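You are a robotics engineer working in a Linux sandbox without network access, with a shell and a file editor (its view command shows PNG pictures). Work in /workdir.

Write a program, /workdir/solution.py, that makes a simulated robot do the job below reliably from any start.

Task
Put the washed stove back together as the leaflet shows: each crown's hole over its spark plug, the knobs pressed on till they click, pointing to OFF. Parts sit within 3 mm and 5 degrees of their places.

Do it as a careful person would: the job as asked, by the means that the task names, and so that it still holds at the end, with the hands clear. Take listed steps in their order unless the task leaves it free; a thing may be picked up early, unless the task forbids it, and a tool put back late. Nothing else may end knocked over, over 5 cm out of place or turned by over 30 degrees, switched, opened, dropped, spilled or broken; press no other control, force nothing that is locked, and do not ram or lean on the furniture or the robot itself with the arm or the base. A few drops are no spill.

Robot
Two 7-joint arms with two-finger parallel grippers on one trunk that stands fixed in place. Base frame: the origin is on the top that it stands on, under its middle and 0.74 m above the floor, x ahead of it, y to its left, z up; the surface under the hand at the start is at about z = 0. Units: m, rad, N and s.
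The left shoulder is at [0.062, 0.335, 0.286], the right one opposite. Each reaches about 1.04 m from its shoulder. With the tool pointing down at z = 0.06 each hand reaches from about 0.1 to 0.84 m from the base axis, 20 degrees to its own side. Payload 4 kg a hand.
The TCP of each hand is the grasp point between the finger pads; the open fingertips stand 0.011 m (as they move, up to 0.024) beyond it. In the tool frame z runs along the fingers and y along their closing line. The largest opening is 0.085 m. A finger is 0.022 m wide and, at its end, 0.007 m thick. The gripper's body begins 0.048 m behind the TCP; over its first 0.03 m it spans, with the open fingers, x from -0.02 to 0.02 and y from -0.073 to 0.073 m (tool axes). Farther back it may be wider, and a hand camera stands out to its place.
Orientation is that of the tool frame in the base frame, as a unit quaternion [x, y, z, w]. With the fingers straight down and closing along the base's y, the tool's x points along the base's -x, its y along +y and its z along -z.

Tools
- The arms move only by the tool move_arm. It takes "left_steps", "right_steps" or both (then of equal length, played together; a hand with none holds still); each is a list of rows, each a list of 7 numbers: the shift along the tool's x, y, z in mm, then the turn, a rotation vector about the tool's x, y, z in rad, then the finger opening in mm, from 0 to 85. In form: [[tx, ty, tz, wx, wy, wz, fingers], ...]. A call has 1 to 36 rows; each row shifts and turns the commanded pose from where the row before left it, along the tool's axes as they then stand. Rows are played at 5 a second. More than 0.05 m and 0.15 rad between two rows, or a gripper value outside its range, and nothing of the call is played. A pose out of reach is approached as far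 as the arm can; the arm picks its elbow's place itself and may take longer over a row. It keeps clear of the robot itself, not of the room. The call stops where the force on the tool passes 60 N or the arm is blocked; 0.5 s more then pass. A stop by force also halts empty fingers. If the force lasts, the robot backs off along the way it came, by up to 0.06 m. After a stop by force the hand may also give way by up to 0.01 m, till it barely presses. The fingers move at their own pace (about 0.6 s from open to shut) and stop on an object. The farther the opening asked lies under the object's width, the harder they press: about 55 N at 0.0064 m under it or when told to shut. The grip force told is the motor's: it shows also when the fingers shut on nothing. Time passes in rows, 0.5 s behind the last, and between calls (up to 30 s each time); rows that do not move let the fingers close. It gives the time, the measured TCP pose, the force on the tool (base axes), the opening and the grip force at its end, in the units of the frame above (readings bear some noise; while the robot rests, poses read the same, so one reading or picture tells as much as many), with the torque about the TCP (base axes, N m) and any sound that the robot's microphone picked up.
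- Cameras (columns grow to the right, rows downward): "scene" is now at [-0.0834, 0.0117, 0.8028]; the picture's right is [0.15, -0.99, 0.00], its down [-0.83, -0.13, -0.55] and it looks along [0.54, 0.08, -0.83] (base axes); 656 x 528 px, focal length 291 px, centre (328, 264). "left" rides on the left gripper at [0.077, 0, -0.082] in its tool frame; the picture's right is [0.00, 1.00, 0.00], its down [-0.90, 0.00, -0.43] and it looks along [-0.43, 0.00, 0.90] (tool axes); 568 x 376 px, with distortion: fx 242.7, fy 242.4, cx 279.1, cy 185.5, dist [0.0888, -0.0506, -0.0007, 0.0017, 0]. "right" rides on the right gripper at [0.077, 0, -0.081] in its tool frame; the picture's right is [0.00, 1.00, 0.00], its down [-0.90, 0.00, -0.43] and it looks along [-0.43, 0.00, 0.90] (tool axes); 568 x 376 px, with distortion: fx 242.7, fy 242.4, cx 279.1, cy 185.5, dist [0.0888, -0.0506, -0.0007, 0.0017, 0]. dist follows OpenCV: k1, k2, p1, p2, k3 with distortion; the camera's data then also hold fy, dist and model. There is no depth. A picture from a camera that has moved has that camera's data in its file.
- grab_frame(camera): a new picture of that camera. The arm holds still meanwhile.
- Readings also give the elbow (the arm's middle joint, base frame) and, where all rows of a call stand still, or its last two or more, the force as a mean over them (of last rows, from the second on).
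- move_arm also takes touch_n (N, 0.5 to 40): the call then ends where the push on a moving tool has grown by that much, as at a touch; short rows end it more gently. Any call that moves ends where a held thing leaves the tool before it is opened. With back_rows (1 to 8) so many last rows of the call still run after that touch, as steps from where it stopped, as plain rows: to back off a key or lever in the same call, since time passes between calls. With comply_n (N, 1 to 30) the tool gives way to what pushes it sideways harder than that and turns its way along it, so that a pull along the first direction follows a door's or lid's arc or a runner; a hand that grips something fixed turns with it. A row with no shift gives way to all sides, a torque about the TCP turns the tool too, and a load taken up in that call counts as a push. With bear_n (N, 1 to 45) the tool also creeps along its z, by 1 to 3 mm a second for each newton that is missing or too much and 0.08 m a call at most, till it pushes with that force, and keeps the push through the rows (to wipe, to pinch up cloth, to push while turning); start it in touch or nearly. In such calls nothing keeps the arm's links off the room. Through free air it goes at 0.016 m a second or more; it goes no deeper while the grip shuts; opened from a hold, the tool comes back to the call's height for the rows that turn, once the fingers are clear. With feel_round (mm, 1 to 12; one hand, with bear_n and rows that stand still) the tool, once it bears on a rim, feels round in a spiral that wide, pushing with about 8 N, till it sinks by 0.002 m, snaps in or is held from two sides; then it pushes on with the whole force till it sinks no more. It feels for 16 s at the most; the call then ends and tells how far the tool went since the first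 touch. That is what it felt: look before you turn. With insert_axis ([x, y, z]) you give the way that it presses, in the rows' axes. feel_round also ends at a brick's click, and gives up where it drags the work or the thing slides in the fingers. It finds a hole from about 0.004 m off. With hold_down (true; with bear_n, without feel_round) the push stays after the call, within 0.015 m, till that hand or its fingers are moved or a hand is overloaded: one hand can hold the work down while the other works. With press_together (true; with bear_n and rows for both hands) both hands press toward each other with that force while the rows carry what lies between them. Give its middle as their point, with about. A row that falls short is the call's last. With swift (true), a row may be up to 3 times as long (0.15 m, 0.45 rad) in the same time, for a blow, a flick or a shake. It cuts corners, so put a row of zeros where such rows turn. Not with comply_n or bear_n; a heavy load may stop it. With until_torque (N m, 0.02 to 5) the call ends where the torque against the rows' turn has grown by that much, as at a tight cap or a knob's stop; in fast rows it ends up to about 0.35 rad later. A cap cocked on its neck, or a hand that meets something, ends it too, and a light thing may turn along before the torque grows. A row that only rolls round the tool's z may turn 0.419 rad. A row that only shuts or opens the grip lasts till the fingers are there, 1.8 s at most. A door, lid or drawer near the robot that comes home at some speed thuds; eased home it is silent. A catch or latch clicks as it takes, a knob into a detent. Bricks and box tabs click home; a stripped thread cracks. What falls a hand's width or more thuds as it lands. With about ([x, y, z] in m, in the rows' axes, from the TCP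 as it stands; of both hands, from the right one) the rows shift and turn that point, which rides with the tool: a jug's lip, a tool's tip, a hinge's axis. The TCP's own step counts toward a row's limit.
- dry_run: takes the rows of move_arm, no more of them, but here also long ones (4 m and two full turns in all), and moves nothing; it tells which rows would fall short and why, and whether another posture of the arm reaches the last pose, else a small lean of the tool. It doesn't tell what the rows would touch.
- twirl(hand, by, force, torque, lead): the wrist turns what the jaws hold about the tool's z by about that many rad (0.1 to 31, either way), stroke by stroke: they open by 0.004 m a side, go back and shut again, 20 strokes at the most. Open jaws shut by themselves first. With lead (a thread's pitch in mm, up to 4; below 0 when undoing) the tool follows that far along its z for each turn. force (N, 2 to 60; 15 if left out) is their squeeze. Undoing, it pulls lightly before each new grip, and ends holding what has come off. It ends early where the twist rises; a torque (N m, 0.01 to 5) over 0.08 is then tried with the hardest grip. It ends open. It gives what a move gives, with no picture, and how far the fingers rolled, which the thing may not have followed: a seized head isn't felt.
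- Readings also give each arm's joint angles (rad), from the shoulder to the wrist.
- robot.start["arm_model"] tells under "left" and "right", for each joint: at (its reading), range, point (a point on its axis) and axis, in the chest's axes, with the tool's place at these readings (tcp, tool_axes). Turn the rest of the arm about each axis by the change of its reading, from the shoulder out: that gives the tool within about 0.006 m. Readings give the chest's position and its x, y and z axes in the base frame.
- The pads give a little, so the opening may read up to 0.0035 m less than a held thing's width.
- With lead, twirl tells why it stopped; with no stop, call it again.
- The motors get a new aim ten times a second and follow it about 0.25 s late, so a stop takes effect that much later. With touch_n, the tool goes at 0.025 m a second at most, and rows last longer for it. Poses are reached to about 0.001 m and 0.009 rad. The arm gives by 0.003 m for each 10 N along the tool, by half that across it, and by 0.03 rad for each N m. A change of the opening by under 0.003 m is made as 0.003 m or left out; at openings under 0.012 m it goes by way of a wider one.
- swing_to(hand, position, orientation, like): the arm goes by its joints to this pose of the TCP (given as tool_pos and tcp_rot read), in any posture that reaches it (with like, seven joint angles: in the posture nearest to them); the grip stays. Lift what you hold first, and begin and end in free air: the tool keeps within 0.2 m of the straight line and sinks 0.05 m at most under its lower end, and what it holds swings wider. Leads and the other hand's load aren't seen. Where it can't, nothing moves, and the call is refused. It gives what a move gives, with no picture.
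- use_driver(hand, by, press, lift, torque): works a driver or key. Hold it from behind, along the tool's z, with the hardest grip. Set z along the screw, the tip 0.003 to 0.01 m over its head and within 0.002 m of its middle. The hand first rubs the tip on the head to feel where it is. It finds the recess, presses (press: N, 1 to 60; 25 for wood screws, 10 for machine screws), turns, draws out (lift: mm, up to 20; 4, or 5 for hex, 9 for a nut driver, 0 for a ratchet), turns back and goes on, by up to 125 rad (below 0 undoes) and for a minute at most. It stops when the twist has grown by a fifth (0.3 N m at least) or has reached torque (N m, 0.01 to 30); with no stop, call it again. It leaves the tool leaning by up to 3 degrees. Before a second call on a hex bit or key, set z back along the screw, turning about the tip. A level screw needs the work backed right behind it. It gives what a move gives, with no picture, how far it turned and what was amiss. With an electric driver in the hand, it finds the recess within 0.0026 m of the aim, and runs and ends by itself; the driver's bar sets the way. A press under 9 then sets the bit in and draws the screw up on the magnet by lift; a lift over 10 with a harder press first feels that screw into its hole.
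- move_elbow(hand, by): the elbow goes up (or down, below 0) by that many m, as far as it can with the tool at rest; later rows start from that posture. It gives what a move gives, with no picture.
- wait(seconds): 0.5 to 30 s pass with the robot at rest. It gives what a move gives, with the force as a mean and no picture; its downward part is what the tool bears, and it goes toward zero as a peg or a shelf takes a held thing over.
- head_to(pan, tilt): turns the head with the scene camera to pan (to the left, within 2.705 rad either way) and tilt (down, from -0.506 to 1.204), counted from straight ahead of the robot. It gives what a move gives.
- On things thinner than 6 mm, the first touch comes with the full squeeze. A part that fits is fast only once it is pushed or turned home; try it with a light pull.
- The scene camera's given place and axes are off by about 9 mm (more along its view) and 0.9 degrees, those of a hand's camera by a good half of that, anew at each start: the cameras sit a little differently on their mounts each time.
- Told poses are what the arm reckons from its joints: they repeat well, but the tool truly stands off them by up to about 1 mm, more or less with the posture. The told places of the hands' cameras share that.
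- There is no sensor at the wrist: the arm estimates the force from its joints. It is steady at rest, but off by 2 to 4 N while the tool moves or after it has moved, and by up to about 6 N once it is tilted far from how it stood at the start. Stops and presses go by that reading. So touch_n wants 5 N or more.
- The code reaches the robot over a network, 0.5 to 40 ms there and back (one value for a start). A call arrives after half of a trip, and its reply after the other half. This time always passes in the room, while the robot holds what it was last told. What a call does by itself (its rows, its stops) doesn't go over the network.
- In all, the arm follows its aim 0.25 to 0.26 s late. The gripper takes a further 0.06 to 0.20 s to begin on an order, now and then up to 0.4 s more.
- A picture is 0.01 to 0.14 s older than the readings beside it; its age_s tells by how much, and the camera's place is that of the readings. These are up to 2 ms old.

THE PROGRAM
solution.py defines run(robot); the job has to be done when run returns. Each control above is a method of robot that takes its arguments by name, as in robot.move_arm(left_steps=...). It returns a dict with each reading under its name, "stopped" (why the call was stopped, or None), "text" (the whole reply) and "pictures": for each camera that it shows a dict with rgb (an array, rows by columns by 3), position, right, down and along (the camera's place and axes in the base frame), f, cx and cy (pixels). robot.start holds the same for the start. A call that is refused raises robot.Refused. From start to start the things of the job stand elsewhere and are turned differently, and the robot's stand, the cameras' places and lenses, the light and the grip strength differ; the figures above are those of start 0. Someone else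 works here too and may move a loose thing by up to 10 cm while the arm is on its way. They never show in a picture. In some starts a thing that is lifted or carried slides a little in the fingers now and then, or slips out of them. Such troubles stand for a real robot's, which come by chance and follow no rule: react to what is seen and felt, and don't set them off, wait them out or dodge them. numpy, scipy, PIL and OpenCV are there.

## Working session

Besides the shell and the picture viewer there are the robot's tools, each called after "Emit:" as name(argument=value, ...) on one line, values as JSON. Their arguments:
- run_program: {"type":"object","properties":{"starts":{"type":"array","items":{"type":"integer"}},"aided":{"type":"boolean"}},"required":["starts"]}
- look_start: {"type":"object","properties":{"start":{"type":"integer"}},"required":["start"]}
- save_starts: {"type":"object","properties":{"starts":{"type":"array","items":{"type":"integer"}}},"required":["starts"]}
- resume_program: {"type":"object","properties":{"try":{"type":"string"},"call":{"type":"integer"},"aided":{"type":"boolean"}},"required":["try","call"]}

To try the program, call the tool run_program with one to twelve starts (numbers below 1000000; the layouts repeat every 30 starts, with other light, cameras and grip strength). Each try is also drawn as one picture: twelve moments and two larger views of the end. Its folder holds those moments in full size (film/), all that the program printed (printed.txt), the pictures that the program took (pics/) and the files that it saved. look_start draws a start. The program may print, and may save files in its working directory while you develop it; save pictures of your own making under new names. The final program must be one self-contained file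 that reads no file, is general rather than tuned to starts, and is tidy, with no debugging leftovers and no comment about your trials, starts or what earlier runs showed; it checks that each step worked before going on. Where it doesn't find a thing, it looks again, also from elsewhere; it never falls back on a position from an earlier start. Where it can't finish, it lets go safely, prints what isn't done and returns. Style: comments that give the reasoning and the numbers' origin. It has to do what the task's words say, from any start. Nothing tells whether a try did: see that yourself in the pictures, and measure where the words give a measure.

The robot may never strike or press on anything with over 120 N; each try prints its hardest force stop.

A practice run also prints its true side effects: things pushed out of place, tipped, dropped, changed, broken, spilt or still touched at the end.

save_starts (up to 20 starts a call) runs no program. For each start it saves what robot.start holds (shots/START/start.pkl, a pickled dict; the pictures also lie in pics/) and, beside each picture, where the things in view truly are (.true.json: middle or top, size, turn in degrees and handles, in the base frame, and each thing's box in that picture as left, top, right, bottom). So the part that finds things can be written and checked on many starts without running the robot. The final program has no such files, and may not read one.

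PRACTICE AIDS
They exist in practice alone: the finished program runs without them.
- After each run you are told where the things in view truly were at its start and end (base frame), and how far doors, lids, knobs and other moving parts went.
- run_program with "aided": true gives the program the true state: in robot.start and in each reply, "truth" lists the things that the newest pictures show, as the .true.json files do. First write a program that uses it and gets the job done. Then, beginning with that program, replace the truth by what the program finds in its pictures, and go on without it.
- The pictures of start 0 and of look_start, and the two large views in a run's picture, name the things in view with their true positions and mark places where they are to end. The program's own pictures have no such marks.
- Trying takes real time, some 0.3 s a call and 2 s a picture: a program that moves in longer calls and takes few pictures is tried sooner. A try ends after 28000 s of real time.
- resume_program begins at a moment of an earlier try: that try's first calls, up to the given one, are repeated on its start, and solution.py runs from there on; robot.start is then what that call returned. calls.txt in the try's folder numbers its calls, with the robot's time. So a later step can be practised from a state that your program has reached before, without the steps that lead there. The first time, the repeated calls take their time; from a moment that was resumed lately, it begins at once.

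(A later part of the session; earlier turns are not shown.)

View /workdir/m.png

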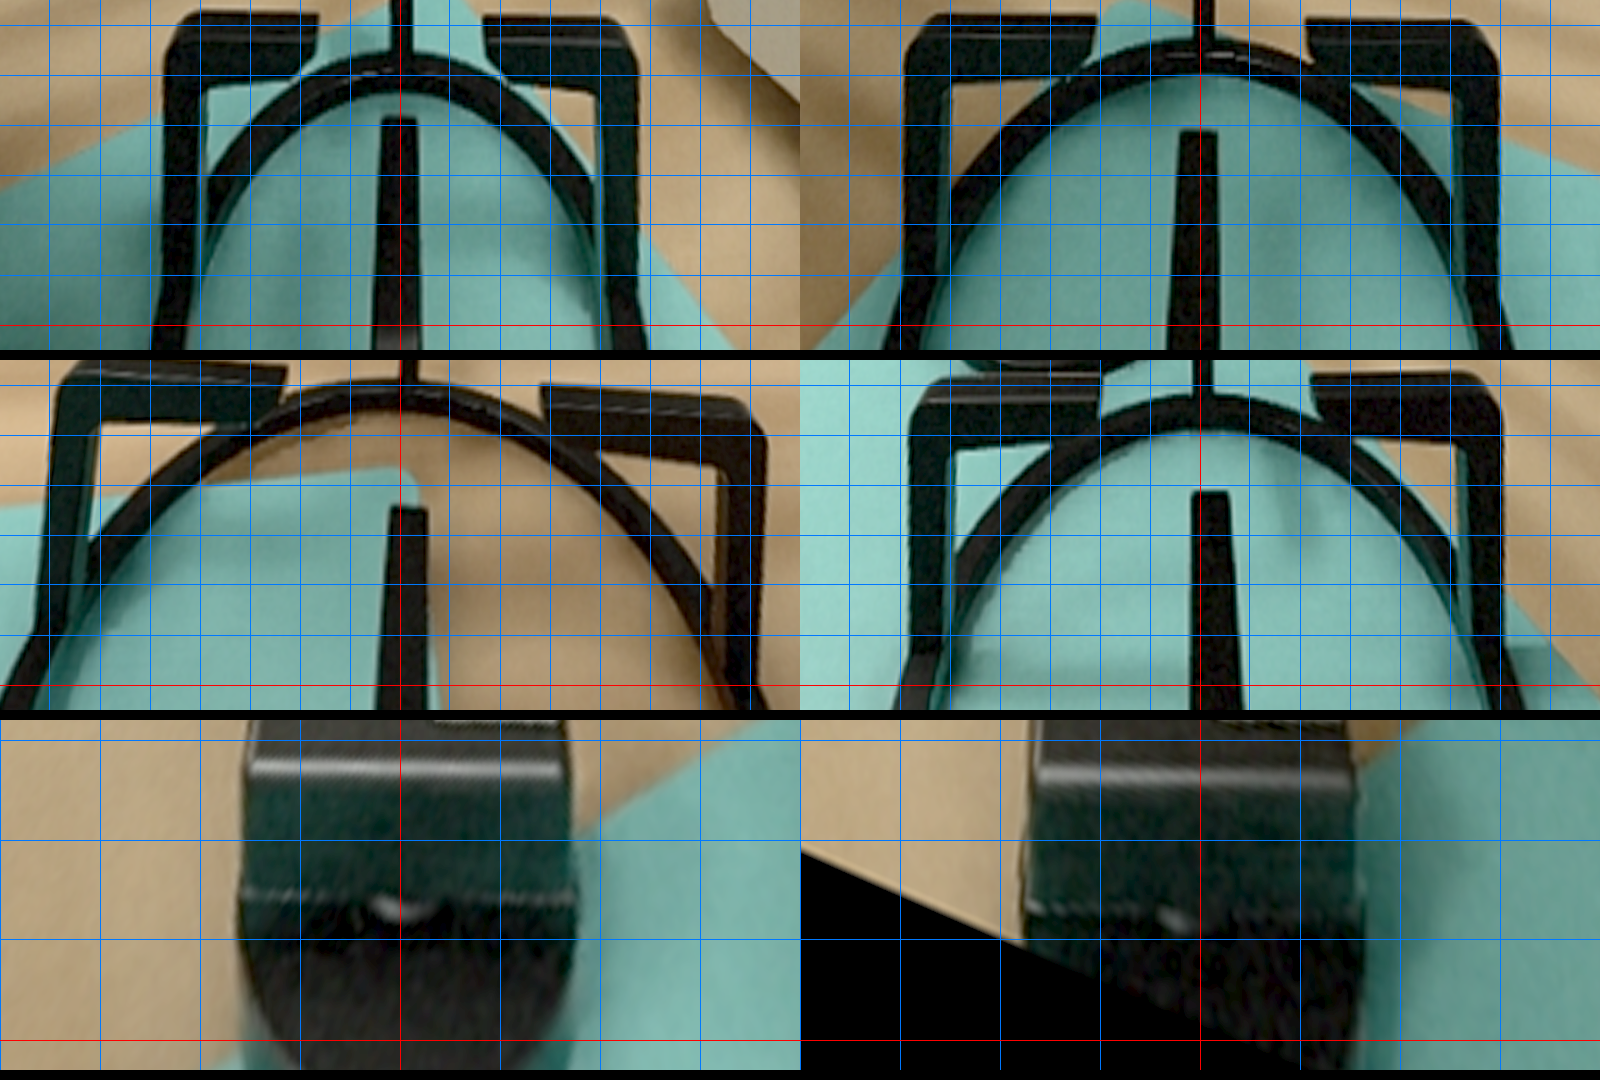

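```bash
cd /workdir; ls; ls dev runs; cat dev/p1.py; cat dev/e3.py
```

```text
dev
m.png
m2.png
m3.png
pics
runs
shots
solution.py
start0
tab.py
tab.txt
tab2.py
dev:
ba.py
ba2.py
base.py
corr0.pkl
crop.py
e1.py
e2.py
e3.py
geo1.py
geo2.py
geo3.py
geo4.py
geo5.py
mont.py
off.py
p1.py
plugs.py
stove0.pkl

runs:
002_start1
004_start0
005_start0
006_start0
import numpy as np, cv2, pickle
from scipy.spatial.transform import Rotation as Rot
DOWN=np.array([[-1.,0,0],[0,1,0],[0,0,-1]])
def rot(v): return Rot.from_rotvec(v).as_matrix()
def Rz(a): return rot([0,0,a])
def log(R): return Rot.from_matrix(R).as_rotvec()
def wrap(a,p=2*np.pi): return (a+p/2)%p-p/2
def tip(w): return 0.011+0.056*(np.sqrt(1-((w/2-0.0055)/0.056)**2)-0.751)
class Arm:
    def __init__(s,robot,h):
        s.r=robot; s.h=h; s.side=1 if h=='left' else -1; s.last=robot.start; s.g=85; s.yaw=0.; s.sync()
    def read(s): return np.array(s.last[s.h+'_tool_pos']),Rot.from_quat(s.last[s.h+'_tcp_rot']).as_matrix()
    def sync(s):
        s.p,R=s.read(); M=R@DOWN.T; ax=np.cross([0,0,1],M[:,2]); s.lean=ax/max(np.linalg.norm(ax),1e-9)*np.arccos(min(1,M[2,2]))
        Y=rot(-s.lean)@M; s.yaw+=wrap(np.arctan2(Y[1,0],Y[0,0])-s.yaw)
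    def go(s,p,yaw=None,lean=None,step=0.04,turn=0.14,g=None,still=0,say='',**k):
        p=np.array(p,float); yaw=s.yaw if yaw is None else yaw; lean=s.lean if lean is None else np.array(lean,float)
        if g is not None: s.g=g
        n=max(1,int(np.ceil(max(np.linalg.norm(p-s.p)/step,(abs(yaw-s.yaw)+np.linalg.norm(lean-s.lean))/turn))))
        rows=[]; pc=s.p; Rc=rot(s.lean)@Rz(s.yaw)@DOWN
        for i in range(1,n+1):
            f=i/n; q=s.p+f*(p-s.p); R=rot(s.lean+f*(lean-s.lean))@Rz(s.yaw+f*(yaw-s.yaw))@DOWN
            rows.append([*map(float,Rc.T@(q-pc)*1000),*map(float,log(Rc.T@R)),s.g]); pc,Rc=q,R
        rows+=[[0]*6+[s.g]]*still
        s.p,s.yaw,s.lean=p,yaw,lean
        for i in range(0,len(rows),36):
            s.last=s.r.move_arm(**{s.h+'_steps':rows[i:i+36]},**k)
            if s.last['stopped']: break
        q,Q=s.read(); e=q-p; ea=log(Q@Rc.T); L=s.last
        extra=[l for l in L['text'].split('\n') if not l.startswith(('t:','left_','right_','chest','head','left joints','right joints'))]
        print(f"{say:10s}{s.h[0]} t{L['t']} at",(q*1000).round(1),'yaw',round(np.degrees(yaw)),'err',(e*1000).round(1),np.degrees(ea).round(1),'F',L[s.h+'_contact_force'],'w',L[s.h+'_gripper_width'],'q',np.round(L[s.h+'_joint angles'],1).tolist(),extra or '')
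        if L['stopped'] or np.linalg.norm(e)>0.004 or np.linalg.norm(ea)>0.03: s.sync()
    def up(s,dz,**k): s.go(s.p+[0,0,dz],**k)
    def pic(s): return s.r.grab_frame(camera=s.h)
    def near(s,yaw,period,centre=None):
        c=s.side*np.pi if centre is None else centre
        return c+wrap(yaw-c,period)
def run(robot):
    A={h:Arm(robot,h) for h in ('left','right')}
    T={}
    for t in robot.start['truth']: T.setdefault(t['name'],[]).append(t)
    st=T['table stove'][0]; sy=np.radians(st['yaw']+90); RS=Rz(sy); O=np.array([*st['centre'][:2],0.0645])+RS@[0.0311,-0.0127,0]
    B={'L':0.132,'S':0,'M':-0.121}
    def park(a): a.go([0.36,a.side*0.36,0.25],a.side*np.pi,[0,0,0],g=85)
    def job(a,name,grip,gy,w,wopen,dest,dy,sink=0.004,clear=0.018,press=None):
        """grip: fingertip point; dest: fingertip point when seated"""
        print('=====',name)
        tz=np.array([0,0,tip(w)]); g=grip+tz; d=dest+tz
        a.go([*g[:2],0.19],gy,[0,0,0],g=wopen); a.go(g+[0,0,0.04],still=1); a.pic()
        a.go(g,step=0.01,touch_n=8,say='down'); a.go(a.p,g=0,still=2,say='shut'); a.pic()
        a.up(0.03,step=0.01,still=1,say='lift'); a.pic(); a.go([*g[:2],0.19]); a.go([*d[:2],0.19],dy,still=1); a.pic()
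        a.go(d+[0,0,0.045],still=1,say='hover'); a.pic(); a.go(d+[0,0,clear],step=0.01,still=1); a.pic()
        a.go(d-[0,0,sink],step=0.0015,touch_n=8,say='set'); print('   above seat',round((a.read()[0]-d)[2]*1000,1)); a.pic()
        if press:
            a.go(a.p,still=10,bear_n=press,say='press'); print('   above seat',round((a.read()[0]-d)[2]*1000,1)); a.sync(); a.pic()
        a.go(a.p,g=wopen,still=1,say='open'); a.up(0.05,step=0.02,still=1); a.pic(); a.go([*a.p[:2],0.19],still=1); r=a.pic()
        for t in r['truth']:
            if t['name']==name: print('   TRUTH',((np.array(t['centre'])-O)@RS*1000).round(1),t['yaw']-np.degrees(sy),t['tilt'],t['foot_top_z'])
    def at(k,z,x=0): return O+RS@[x,B[k],z]
    def c(t,z): return np.array([*t['centre'][:2],t['foot_top_z'][0]+z])
    L,R=A['left'],A['right']; park(R)
    t=T['large stove crown'][0]; d=wrap(sy+np.radians(-50-t['yaw'])); y=np.pi-d/2
    job(L,t['name'],c(t,0.028),y,0.027,45,at('L',0.007+0.028),y+d); park(L)
    for k,n,pl,w in (('S','small',40,0.047),('M','medium',-20,0.055)):
        t=T[n+' stove crown'][0]; d=wrap(sy+np.radians(pl-t['yaw'])); y=-np.pi-d/2
        job(R,t['name'],c(t,0.008),y,w,w*1000+14,at(k,0.007+0.008),y+d)
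    park(R)
    t=T['stove ring'][0]; e=np.array([0,-0.043,0])
    job(L,t['name'],c(t,0.0)+e,np.pi,0.02,30,at('L',0.028)+e,np.pi,0.008)
    t=T['centre stove cap'][0]; job(L,t['name'],c(t,-0.002),np.pi,0.033,47,at('L',0.042),np.pi,0.008); park(L)
    for k,n,z,w in (('S','small',0.026,0.054),('M','medium',0.028,0.06)):
        t=T[n+' stove cap'][0]; job(R,t['name'],c(t,-0.002),-np.pi,w,w*1000+14,at(k,z),-np.pi,0.008)
    for a,k,n,r in ((R,'S','small',0.034),(R,'M','medium',0.04),(L,'L','large',0.048)):
        if a is L: park(R)
        t=T[n+' trivet'][0]; y=a.near(np.radians(t['yaw']+45),np.pi/2); y2=y+wrap(sy+np.pi/4-y,np.pi/2)
        job(a,t['name'],np.array([*t['centre'][:2],t['centre'][2]+0.029-0.016])-Rz(y)@[r,0,0],y,0.007,30,at(k,0.042)-Rz(y2)@[r,0,0],y2,0.006,0.012)
    ks=sorted(T['stove knob'],key=lambda t:-t['centre'][1])
    for a,k,t in zip((L,R,R),'LSM',ks):
        if k=='S': park(L)
        y=a.near(np.radians(t['yaw']+90),np.pi); d=wrap(sy-np.radians(t['yaw']+90))
        job(a,t['name'],c(t,0.010),y,0.012,30,at(k,0.012,-0.128),y+d,0.002,0.02,30)
    park(R)
```

```bash
cd /workdir; cat dev/off.py dev/geo1.py; cat dev/mont.py dev/crop.py; cat tab.txt | head -60
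```

```text
import numpy as np, cv2, json, glob, pickle
from scipy.spatial.transform import Rotation as Rot
from scipy.optimize import least_squares
def loadpic(f):
    d=json.load(open(f[:-4]+'.json')); d['rgb']=cv2.imread(f)[...,::-1].copy(); return d
class Cam:
    def __init__(s,d,corr=None):
        s.d=d; R=np.array([d['right'],d['down'],d['along']]).T
        u,_,v=np.linalg.svd(R); s.R0=u@v; s.p0=np.array(d['position'],float)
        s.fx=d['f']; s.fy=d.get('fy',d['f']); s.c=np.array([d['cx'],d['cy']]); s.k=np.array(d.get('dist',[0]*5),float)
        s.rgb=d['rgb']; s.set(np.zeros(6) if corr is None else corr)
    def set(s,c):
        s.R=s.R0@Rot.from_rotvec(c[3:6]).as_matrix(); s.p=s.p0+s.R0@c[:3]
        s.ex=c[6:] if len(c)>6 else None
    def proj(s,P):
        q=(np.asarray(P)-s.p)@s.R; x=q[...,0]/q[...,2]; y=q[...,1]/q[...,2]
        k=s.k.copy(); fx,fy,c=s.fx,s.fy,s.c
        if s.ex is not None: fx=fx*(1+s.ex[0]); fy=fy*(1+s.ex[0]); c=c+s.ex[1:3]; k[:2]+=s.ex[3:5]
        r=x*x+y*y; g=1+r*(k[0]+r*(k[1]+r*k[4]))
        return np.stack([fx*(x*g+2*k[2]*x*y+k[3]*(r+2*x*x))+c[0],fy*(y*g+k[2]*(r+2*y*y)+2*k[3]*x*y)+c[1]],-1)
    def ray(s,uv):
        K=np.array([[s.fx,0,s.c[0]],[0,s.fy,s.c[1]],[0,0,1]])
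        n=cv2.undistortPointsIter(np.asarray(uv,float).reshape(-1,1,2),K,s.k,None,None,(3,30,1e-8)).reshape(-1,2)
        d=np.c_[n,np.ones(len(n))]@s.R.T
        return d/np.linalg.norm(d,axis=1)[:,None]
def tri(ps,ds):
    A=sum(np.eye(3)-np.outer(d,d) for d in ds); b=sum((np.eye(3)-np.outer(d,d))@p for p,d in zip(ps,ds))
    return np.linalg.solve(A+1e-9*np.eye(3),b)
import sys; sys.path.insert(0,'dev')
from ba2 import *
def find_edges(c,P,T,sign,reach,img=None,thr=6):
    """sign +1: brighter toward image normal n=(ty,-tx)... computed from outward 3D offset T"""
    if img is None:
        if not hasattr(c,'g'): c.g=cv2.cvtColor(c.rgb,cv2.COLOR_RGB2GRAY).astype(np.float32)
        img=c.g
    uv=c.proj(P); t=c.proj(P+T[0]*1e-4)-uv; t/=np.linalg.norm(t,axis=1)[:,None]; n=np.c_[t[:,1],-t[:,0]]
    o=c.proj(P+T[1]*1e-4)-uv; n*=np.sign((n*o).sum(1))[:,None]
    s=np.arange(-reach-1,reach+1.01,0.5)
    prof=0
    for k in (-1,0,1):
        q=(uv[:,None]+s[None,:,None]*n[:,None]+k*t[:,None]).astype(np.float32)
        prof=prof+cv2.remap(img,q[...,0],q[...,1],cv2.INTER_LINEAR)/3
    g=(prof[:,2:]-prof[:,:-2])*sign[:,None]; s=s[1:-1]
    i=np.argmax(g[:,1:-1]*np.exp(-0.5*(s[1:-1]/reach)**2),1)+1; r=np.arange(len(P))
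    a,b,d=g[r,i-1],g[r,i],g[r,i+1]
    ok=(b>thr)&(b>=a)&(b>=d)
    off=s[i]+0.25*(a-d)/np.minimum(a-2*b+d,-1e-6)
    H,W=img.shape
    ok&=(uv[:,0]>reach+2)&(uv[:,0]<W-reach-3)&(uv[:,1]>reach+2)&(uv[:,1]<H-reach-3)&((P-c.p)@c.R[:,2]>0.02)
    fing=(uv[:,1]>232)&((uv[:,0]<200)|(uv[:,0]>365))
    return ok&~fing,uv+off[:,None]*n,n
def circ(n):
    a=np.arange(n)*2*np.pi/n; return np.c_[np.cos(a),np.sin(a),0*a],np.c_[-np.sin(a),np.cos(a),0*a]
def fit(cams,model,x0,names,freecam=True,reaches=(8,5,3,2,2),prior=None):
    x=np.array(x0,float); n=len(x); d=np.zeros((len(cams),6)); base=[(c.R.copy(),c.p.copy()) for c in cams]
    def setc(k,dk):
        cams[k].R=base[k][0]@Rot.from_rotvec(dk[3:]).as_matrix(); cams[k].p=base[k][1]+base[k][0]@dk[:3]
    sig=np.array([1e-3]*3+[3e-3]*3)*(1 if freecam else 1e-3)
    for reach in reaches:
        obs=[]
        for k,c in enumerate(cams):
            P,T,sg,use=model(x,c.p,None); ok,q,nn=find_edges(c,P,T,sg,reach); obs.append((ok&use,q,nn,c.p.copy()))
        for it in range(3):
            N=n+6*len(cams); A=np.zeros((N,N)); b=np.zeros(N); allr=[]
            for k,c in enumerate(cams):
                ok,q,nn,cp=obs[k]
                def f(x,dk):
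                    setc(k,dk); return ((c.proj(model(x,cp,None)[0][ok])-q[ok])*nn[ok]).sum(1)
                J=[];r=f(x,d[k])
                for i in range(n): e=np.zeros(n); e[i]=1e-5; J.append((f(x+e,d[k])-r)/1e-5)
                for i in range(6): e=np.zeros(6); e[i]=1e-5; J.append((f(x,d[k]+e)-r)/1e-5)
                J=np.array(J).T; w=1/(1+(r/(0.2*reach))**2)/0.5**2; idx=np.r_[np.arange(n),n+6*k+np.arange(6)]
                A[np.ix_(idx,idx)]+=J.T@(J*w[:,None]); b[idx]-=J.T@(w*r); allr.append(r)
                A[idx[n:],idx[n:]]+=1/sig**2; b[idx[n:]]-=d[k]/sig**2
            A[np.arange(n),np.arange(n)]+=1/0.01**2; b[:n]-=(x-x0)/0.01**2
            s=np.linalg.solve(A,b); x+=s[:n]; d+=s[n:].reshape(-1,6)
            for k in range(len(cams)): setc(k,d[k])
    sd=np.sqrt(np.diag(np.linalg.inv(A)))[:n]
    print('mad px',np.median(abs(np.concatenate(allr))).round(3),' '.join(f'{a}={v*1000:.2f}({e*1000:.2f})' for a,v,e in zip(names,x,sd)))
    return x,d
def draw(c,model,x,sc=2):
    im=cv2.resize(c.rgb[...,::-1],None,fx=sc,fy=sc,interpolation=cv2.INTER_CUBIC)
    P,T,sg,use=model(x,c.p,None)
    for u in c.proj(P[use]):
        if abs(u).max()<2000: cv2.circle(im,tuple(((u+.5)*sc-.5).round().astype(int).tolist()),1 if sc>3 else 0,(0,0,255),1)
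    return im
names='x y z yaw yL yM RbL RbS RbM zb RoL RoS RoM RiL RiS RiM zcL zcS zcM xd rd xs rc zc'.split()
def stove(x,cp,_):
    g=dict(zip(names,x)); R=Rot.from_rotvec([0,0,g['yaw']]).as_matrix(); o=x[:3]; cp=(cp-o)@R
    P=[];T=[];O=[];S=[];U=[]
    def add(c,r,z,n,sg,use=None):
        e,t=circ(n); p=np.array([*c,0])+r*e; near=((cp-p)*e).sum(1)>0
        p[:,2]=z if np.isscalar(z) else np.where(near,z[0],z[1])
        P.append(p);T.append(t);O.append(e);S.append(np.full(n,sg));U.append(np.ones(n,bool) if use is None else (near if use=='near' else ~near))
    for k,y in zip('LSM',(g['yL'],0,g['yM'])):
        add((0,y),g['Rb'+k],(0,g['zb']),80,1)
        add((0,y),g['Ro'+k],g['zc'+k],40,-1,'far'); add((0,y),g['Ri'+k],g['zc'+k],40,1)
        add((g['xd'],y),g['rd'],0,12,1)
    return np.vstack(P)@R.T+o,(np.vstack(T)@R.T,np.vstack(O)@R.T),np.concatenate(S),np.concatenate(U)
if __name__=='__main__':
    ns=(27,29,32,34,37,39,41,43,46,48,50,53,55,57,64,71,78,83)
    cams=[C(n,'left') for n in ns]+[C(n,'right') for n in (89,91,94,96,98,101,103,105,107)]
    x0=[0.396,0.0806,0.065,0.0175,0.133,-0.121,0.065,0.038,0.05,0.002,0.0225,0.014,0.017,0.018,0.0105,0.0135,0.018,0.018,0.018,-0.102,0.0016,-0.128,0.008,0.001]
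    x,d=fit(cams,stove,x0,names,reaches=(8,6,5,3,2,2,1.5))
    print(np.c_[d[:,:3]*1000,np.degrees(d[:,3:])].round(2))
    cv2.imwrite('m.png',np.vstack([np.hstack([draw(cams[i],stove,x,1.6) for i in r]) for r in ((12,14),(10,16))]))
    pickle.dump((x,[(n,c.R,c.p) for n,c in zip(ns,cams)]),open('dev/stove0.pkl','wb'))
import sys,cv2,numpy as np
# usage: mont.py out cols scale rot files...
out,cols,sc,rot=sys.argv[1],int(sys.argv[2]),float(sys.argv[3]),int(sys.argv[4])
ims=[]
for f in sys.argv[5:]:
    im=cv2.imread(f)
    if rot: im=im[::-1,::-1].copy()
    im=cv2.resize(im,None,fx=sc,fy=sc,interpolation=cv2.INTER_CUBIC if sc>1 else cv2.INTER_AREA)
    cv2.putText(im,f.split('/')[-1][:-4],(4,14),0,0.5,(0,0,255),1)
    ims.append(im)
h=max(i.shape[0] for i in ims);w=max(i.shape[1] for i in ims)
ims=[cv2.copyMakeBorder(i,0,h-i.shape[0],0,w-i.shape[1],0) for i in ims]
while len(ims)%cols: ims.append(np.zeros_like(ims[0]))
cv2.imwrite(out,np.vstack([np.hstack(ims[i:i+cols]) for i in range(0,len(ims),cols)]))
import sys,cv2,numpy as np
# crop.py out cols scale x0 y0 x1 y1 gamma files (rotated coords)
out,cols,sc=sys.argv[1],int(sys.argv[2]),float(sys.argv[3]); x0,y0,x1,y1=map(int,sys.argv[4:8]); g=float(sys.argv[8])
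ims=[]
for f in sys.argv[9:]:
    im=cv2.imread(f)[::-1,::-1][y0:y1,x0:x1]
    im=(255*(im/255.)**g).astype(np.uint8)
    im=cv2.resize(im,None,fx=sc,fy=sc,interpolation=cv2.INTER_CUBIC)
    cv2.putText(im,f.split('/')[-1][:-4],(4,14),0,0.5,(0,0,255),1)
    ims.append(im)
while len(ims)%cols: ims.append(np.zeros_like(ims[0]))
cv2.imwrite(out,np.vstack([np.hstack(ims[i:i+cols]) for i in range(0,len(ims),cols)]))
== table stove 40
0 [0.365, 0.093, 0.045] [0.41, 0.276, 0.09] -89.0 0 [0.0, 0.09] 
1 [0.377, 0.092, 0.045] [0.41, 0.276, 0.09] -89.0 0 [0.0, 0.09] 
2 [0.374, 0.191, 0.045] [0.41, 0.276, 0.09] -89.0 0 [0.0, 0.09] 
3 [0.371, 0.095, 0.045] [0.41, 0.276, 0.09] -87.0 0 [0.0, 0.09] 
4 [0.386, 0.08, 0.045] [0.41, 0.276, 0.09] -90.0 0 [0.0, 0.09] 
5 [0.351, 0.097, 0.045] [0.41, 0.276, 0.09] -88.0 0 [0.0, 0.09] 
6 [0.356, 0.088, 0.045] [0.41, 0.276, 0.09] -93.0 0 [0.0, 0.09] 
7 [0.311, 0.093, 0.045] [0.41, 0.276, 0.09] -94.0 0 [0.0, 0.09] 
8 [0.358, 0.092, 0.045] [0.41, 0.276, 0.09] -93.0 0 [0.0, 0.09] 
9 [0.367, 0.087, 0.045] [0.41, 0.276, 0.09] -91.0 0 [0.0, 0.09] 
10 [0.32, 0.147, 0.045] [0.41, 0.276, 0.09] -89.0 0 [0.0, 0.09] 
11 [0.35, 0.091, 0.045] [0.41, 0.276, 0.09] -89.0 0 [0.0, 0.09] 
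12 [0.374, 0.149, 0.045] [0.41, 0.276, 0.09] -90.0 0 [0.0, 0.09] 
13 [0.375, 0.09, 0.045] [0.41, 0.276, 0.09] -90.0 0 [0.0, 0.09] 
14 [0.381, 0.084, 0.045] [0.41, 0.276, 0.09] -91.0 0 [0.0, 0.09] 
15 [0.356, 0.097, 0.045] [0.41, 0.276, 0.09] -93.0 0 [0.0, 0.09] 
16 [0.369, 0.093, 0.045] [0.41, 0.276, 0.09] -89.0 0 [0.0, 0.09] 
17 [0.275, 0.14, 0.045] [0.41, 0.276, 0.09] -90.0 0 [0.0, 0.09] 
18 [0.325, 0.148, 0.045] [0.41, 0.276, 0.09] -91.0 0 [0.0, 0.09] 
19 [0.322, 0.139, 0.045] [0.41, 0.276, 0.09] -90.0 0 [0.0, 0.09] 
20 [0.324, 0.189, 0.045] [0.41, 0.276, 0.09] -87.0 0 [0.0, 0.09] 
21 [0.367, 0.094, 0.045] [0.41, 0.276, 0.09] -90.0 0 [0.0, 0.09] 
22 [0.284, 0.085, 0.045] [0.41, 0.276, 0.09] -89.0 0 [0.0, 0.09] 
23 [0.369, 0.092, 0.045] [0.41, 0.276, 0.09] -86.0 0 [0.0, 0.09] 
24 [0.305, 0.146, 0.045] [0.41, 0.276, 0.09] -88.0 0 [0.0, 0.09] 
25 [0.375, 0.084, 0.045] [0.41, 0.276, 0.09] -90.0 0 [0.0, 0.09] 
26 [0.351, 0.085, 0.045] [0.41, 0.276, 0.09] -87.0 0 [0.0, 0.09] 
27 [0.308, 0.135, 0.045] [0.41, 0.276, 0.09] -92.0 0 [0.0, 0.09] 
28 [0.308, 0.131, 0.045] [0.41, 0.276, 0.09] -90.0 0 [0.0, 0.09] 
29 [0.375, 0.04, 0.045] [0.41, 0.276, 0.09] -90.0 0 [0.0, 0.09] 
30 [0.365, 0.093, 0.045] [0.41, 0.276, 0.09] -89.0 0 [0.0, 0.09] 
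31 [0.377, 0.092, 0.045] [0.41, 0.276, 0.09] -89.0 0 [0.0, 0.09] 
32 [0.374, 0.191, 0.045] [0.41, 0.276, 0.09] -89.0 0 [0.0, 0.09] 
33 [0.371, 0.095, 0.045] [0.41, 0.276, 0.09] -87.0 0 [0.0, 0.09] 
34 [0.386, 0.08, 0.045] [0.41, 0.276, 0.09] -90.0 0 [0.0, 0.09] 
35 [0.351, 0.097, 0.045] [0.41, 0.276, 0.09] -88.0 0 [0.0, 0.09] 
36 [0.356, 0.088, 0.045] [0.41, 0.276, 0.09] -93.0 0 [0.0, 0.09] 
37 [0.311, 0.093, 0.045] [0.41, 0.276, 0.09] -94.0 0 [0.0, 0.09] 
38 [0.358, 0.092, 0.045] [0.41, 0.276, 0.09] -93.0 0 [0.0, 0.09] 
39 [0.367, 0.087, 0.045] [0.41, 0.276, 0.09] -91.0 0 [0.0, 0.09] 
== stove ring 40
0 [0.288, 0.547, 0.019] [0.106, 0.106, 0.008] -94.0 0 [0.015, 0.023] 
1 [0.285, 0.516, 0.019] [0.106, 0.106, 0.008] -90.0 0 [0.015, 0.023] 
2 [0.294, 0.617, 0.019] [0.106, 0.106, 0.008] -86.0 0 [0.015, 0.023] 
3 [0.285, 0.516, 0.019] [0.106, 0.106, 0.008] -90.0 0 [0.015, 0.023] 
4 [0.296, 0.527, 0.019] [0.106, 0.106, 0.008] -92.0 0 [0.015, 0.023] 
5 [0.291, 0.526, 0.019] [0.106, 0.106, 0.008] -92.0 0 [0.015, 0.023] 
6 [0.269, 0.519, 0.019] [0.106, 0.106, 0.008] -82.0 0 [0.015, 0.023] 
7 [0.225, 0.517, 0.019] [0.106, 0.106, 0.008] -88.0 0 [0.015, 0.023] 
8 [0.29, 0.532, 0.019] [0.106, 0.106, 0.008] -88.0 0 [0.015, 0.023] 
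9 [0.284, 0.523, 0.019] [0.106, 0.106, 0.008] -93.0 0 [0.015, 0.023] 
10 [0.23, 0.572, 0.019] [0.106, 0.106, 0.008] -89.0 0 [0.015, 0.023] 
11 [0.296, 0.533, 0.019] [0.106, 0.106, 0.008] -89.0 0 [0.015, 0.023] 
12 [0.289, 0.588, 0.019] [0.106, 0.106, 0.008] -91.0 0 [0.015, 0.023] 
13 [0.289, 0.535, 0.019] [0.106, 0.106, 0.008] -93.0 0 [0.015, 0.023] 
14 [0.279, 0.543, 0.019] [0.106, 0.106, 0.008] -90.0 0 [0.015, 0.023] 
15 [0.285, 0.521, 0.019] [0.106, 0.106, 0.008] -88.0 0 [0.015, 0.023] 
16 [0.309, 0.542, 0.019] [0.106, 0.106, 0.008] -94.0 0 [0.015, 0.023] 
17 [0.191, 0.579, 0.019] [0.106, 0.106, 0.008] -92.0 0 [0.015, 0.023] 
```

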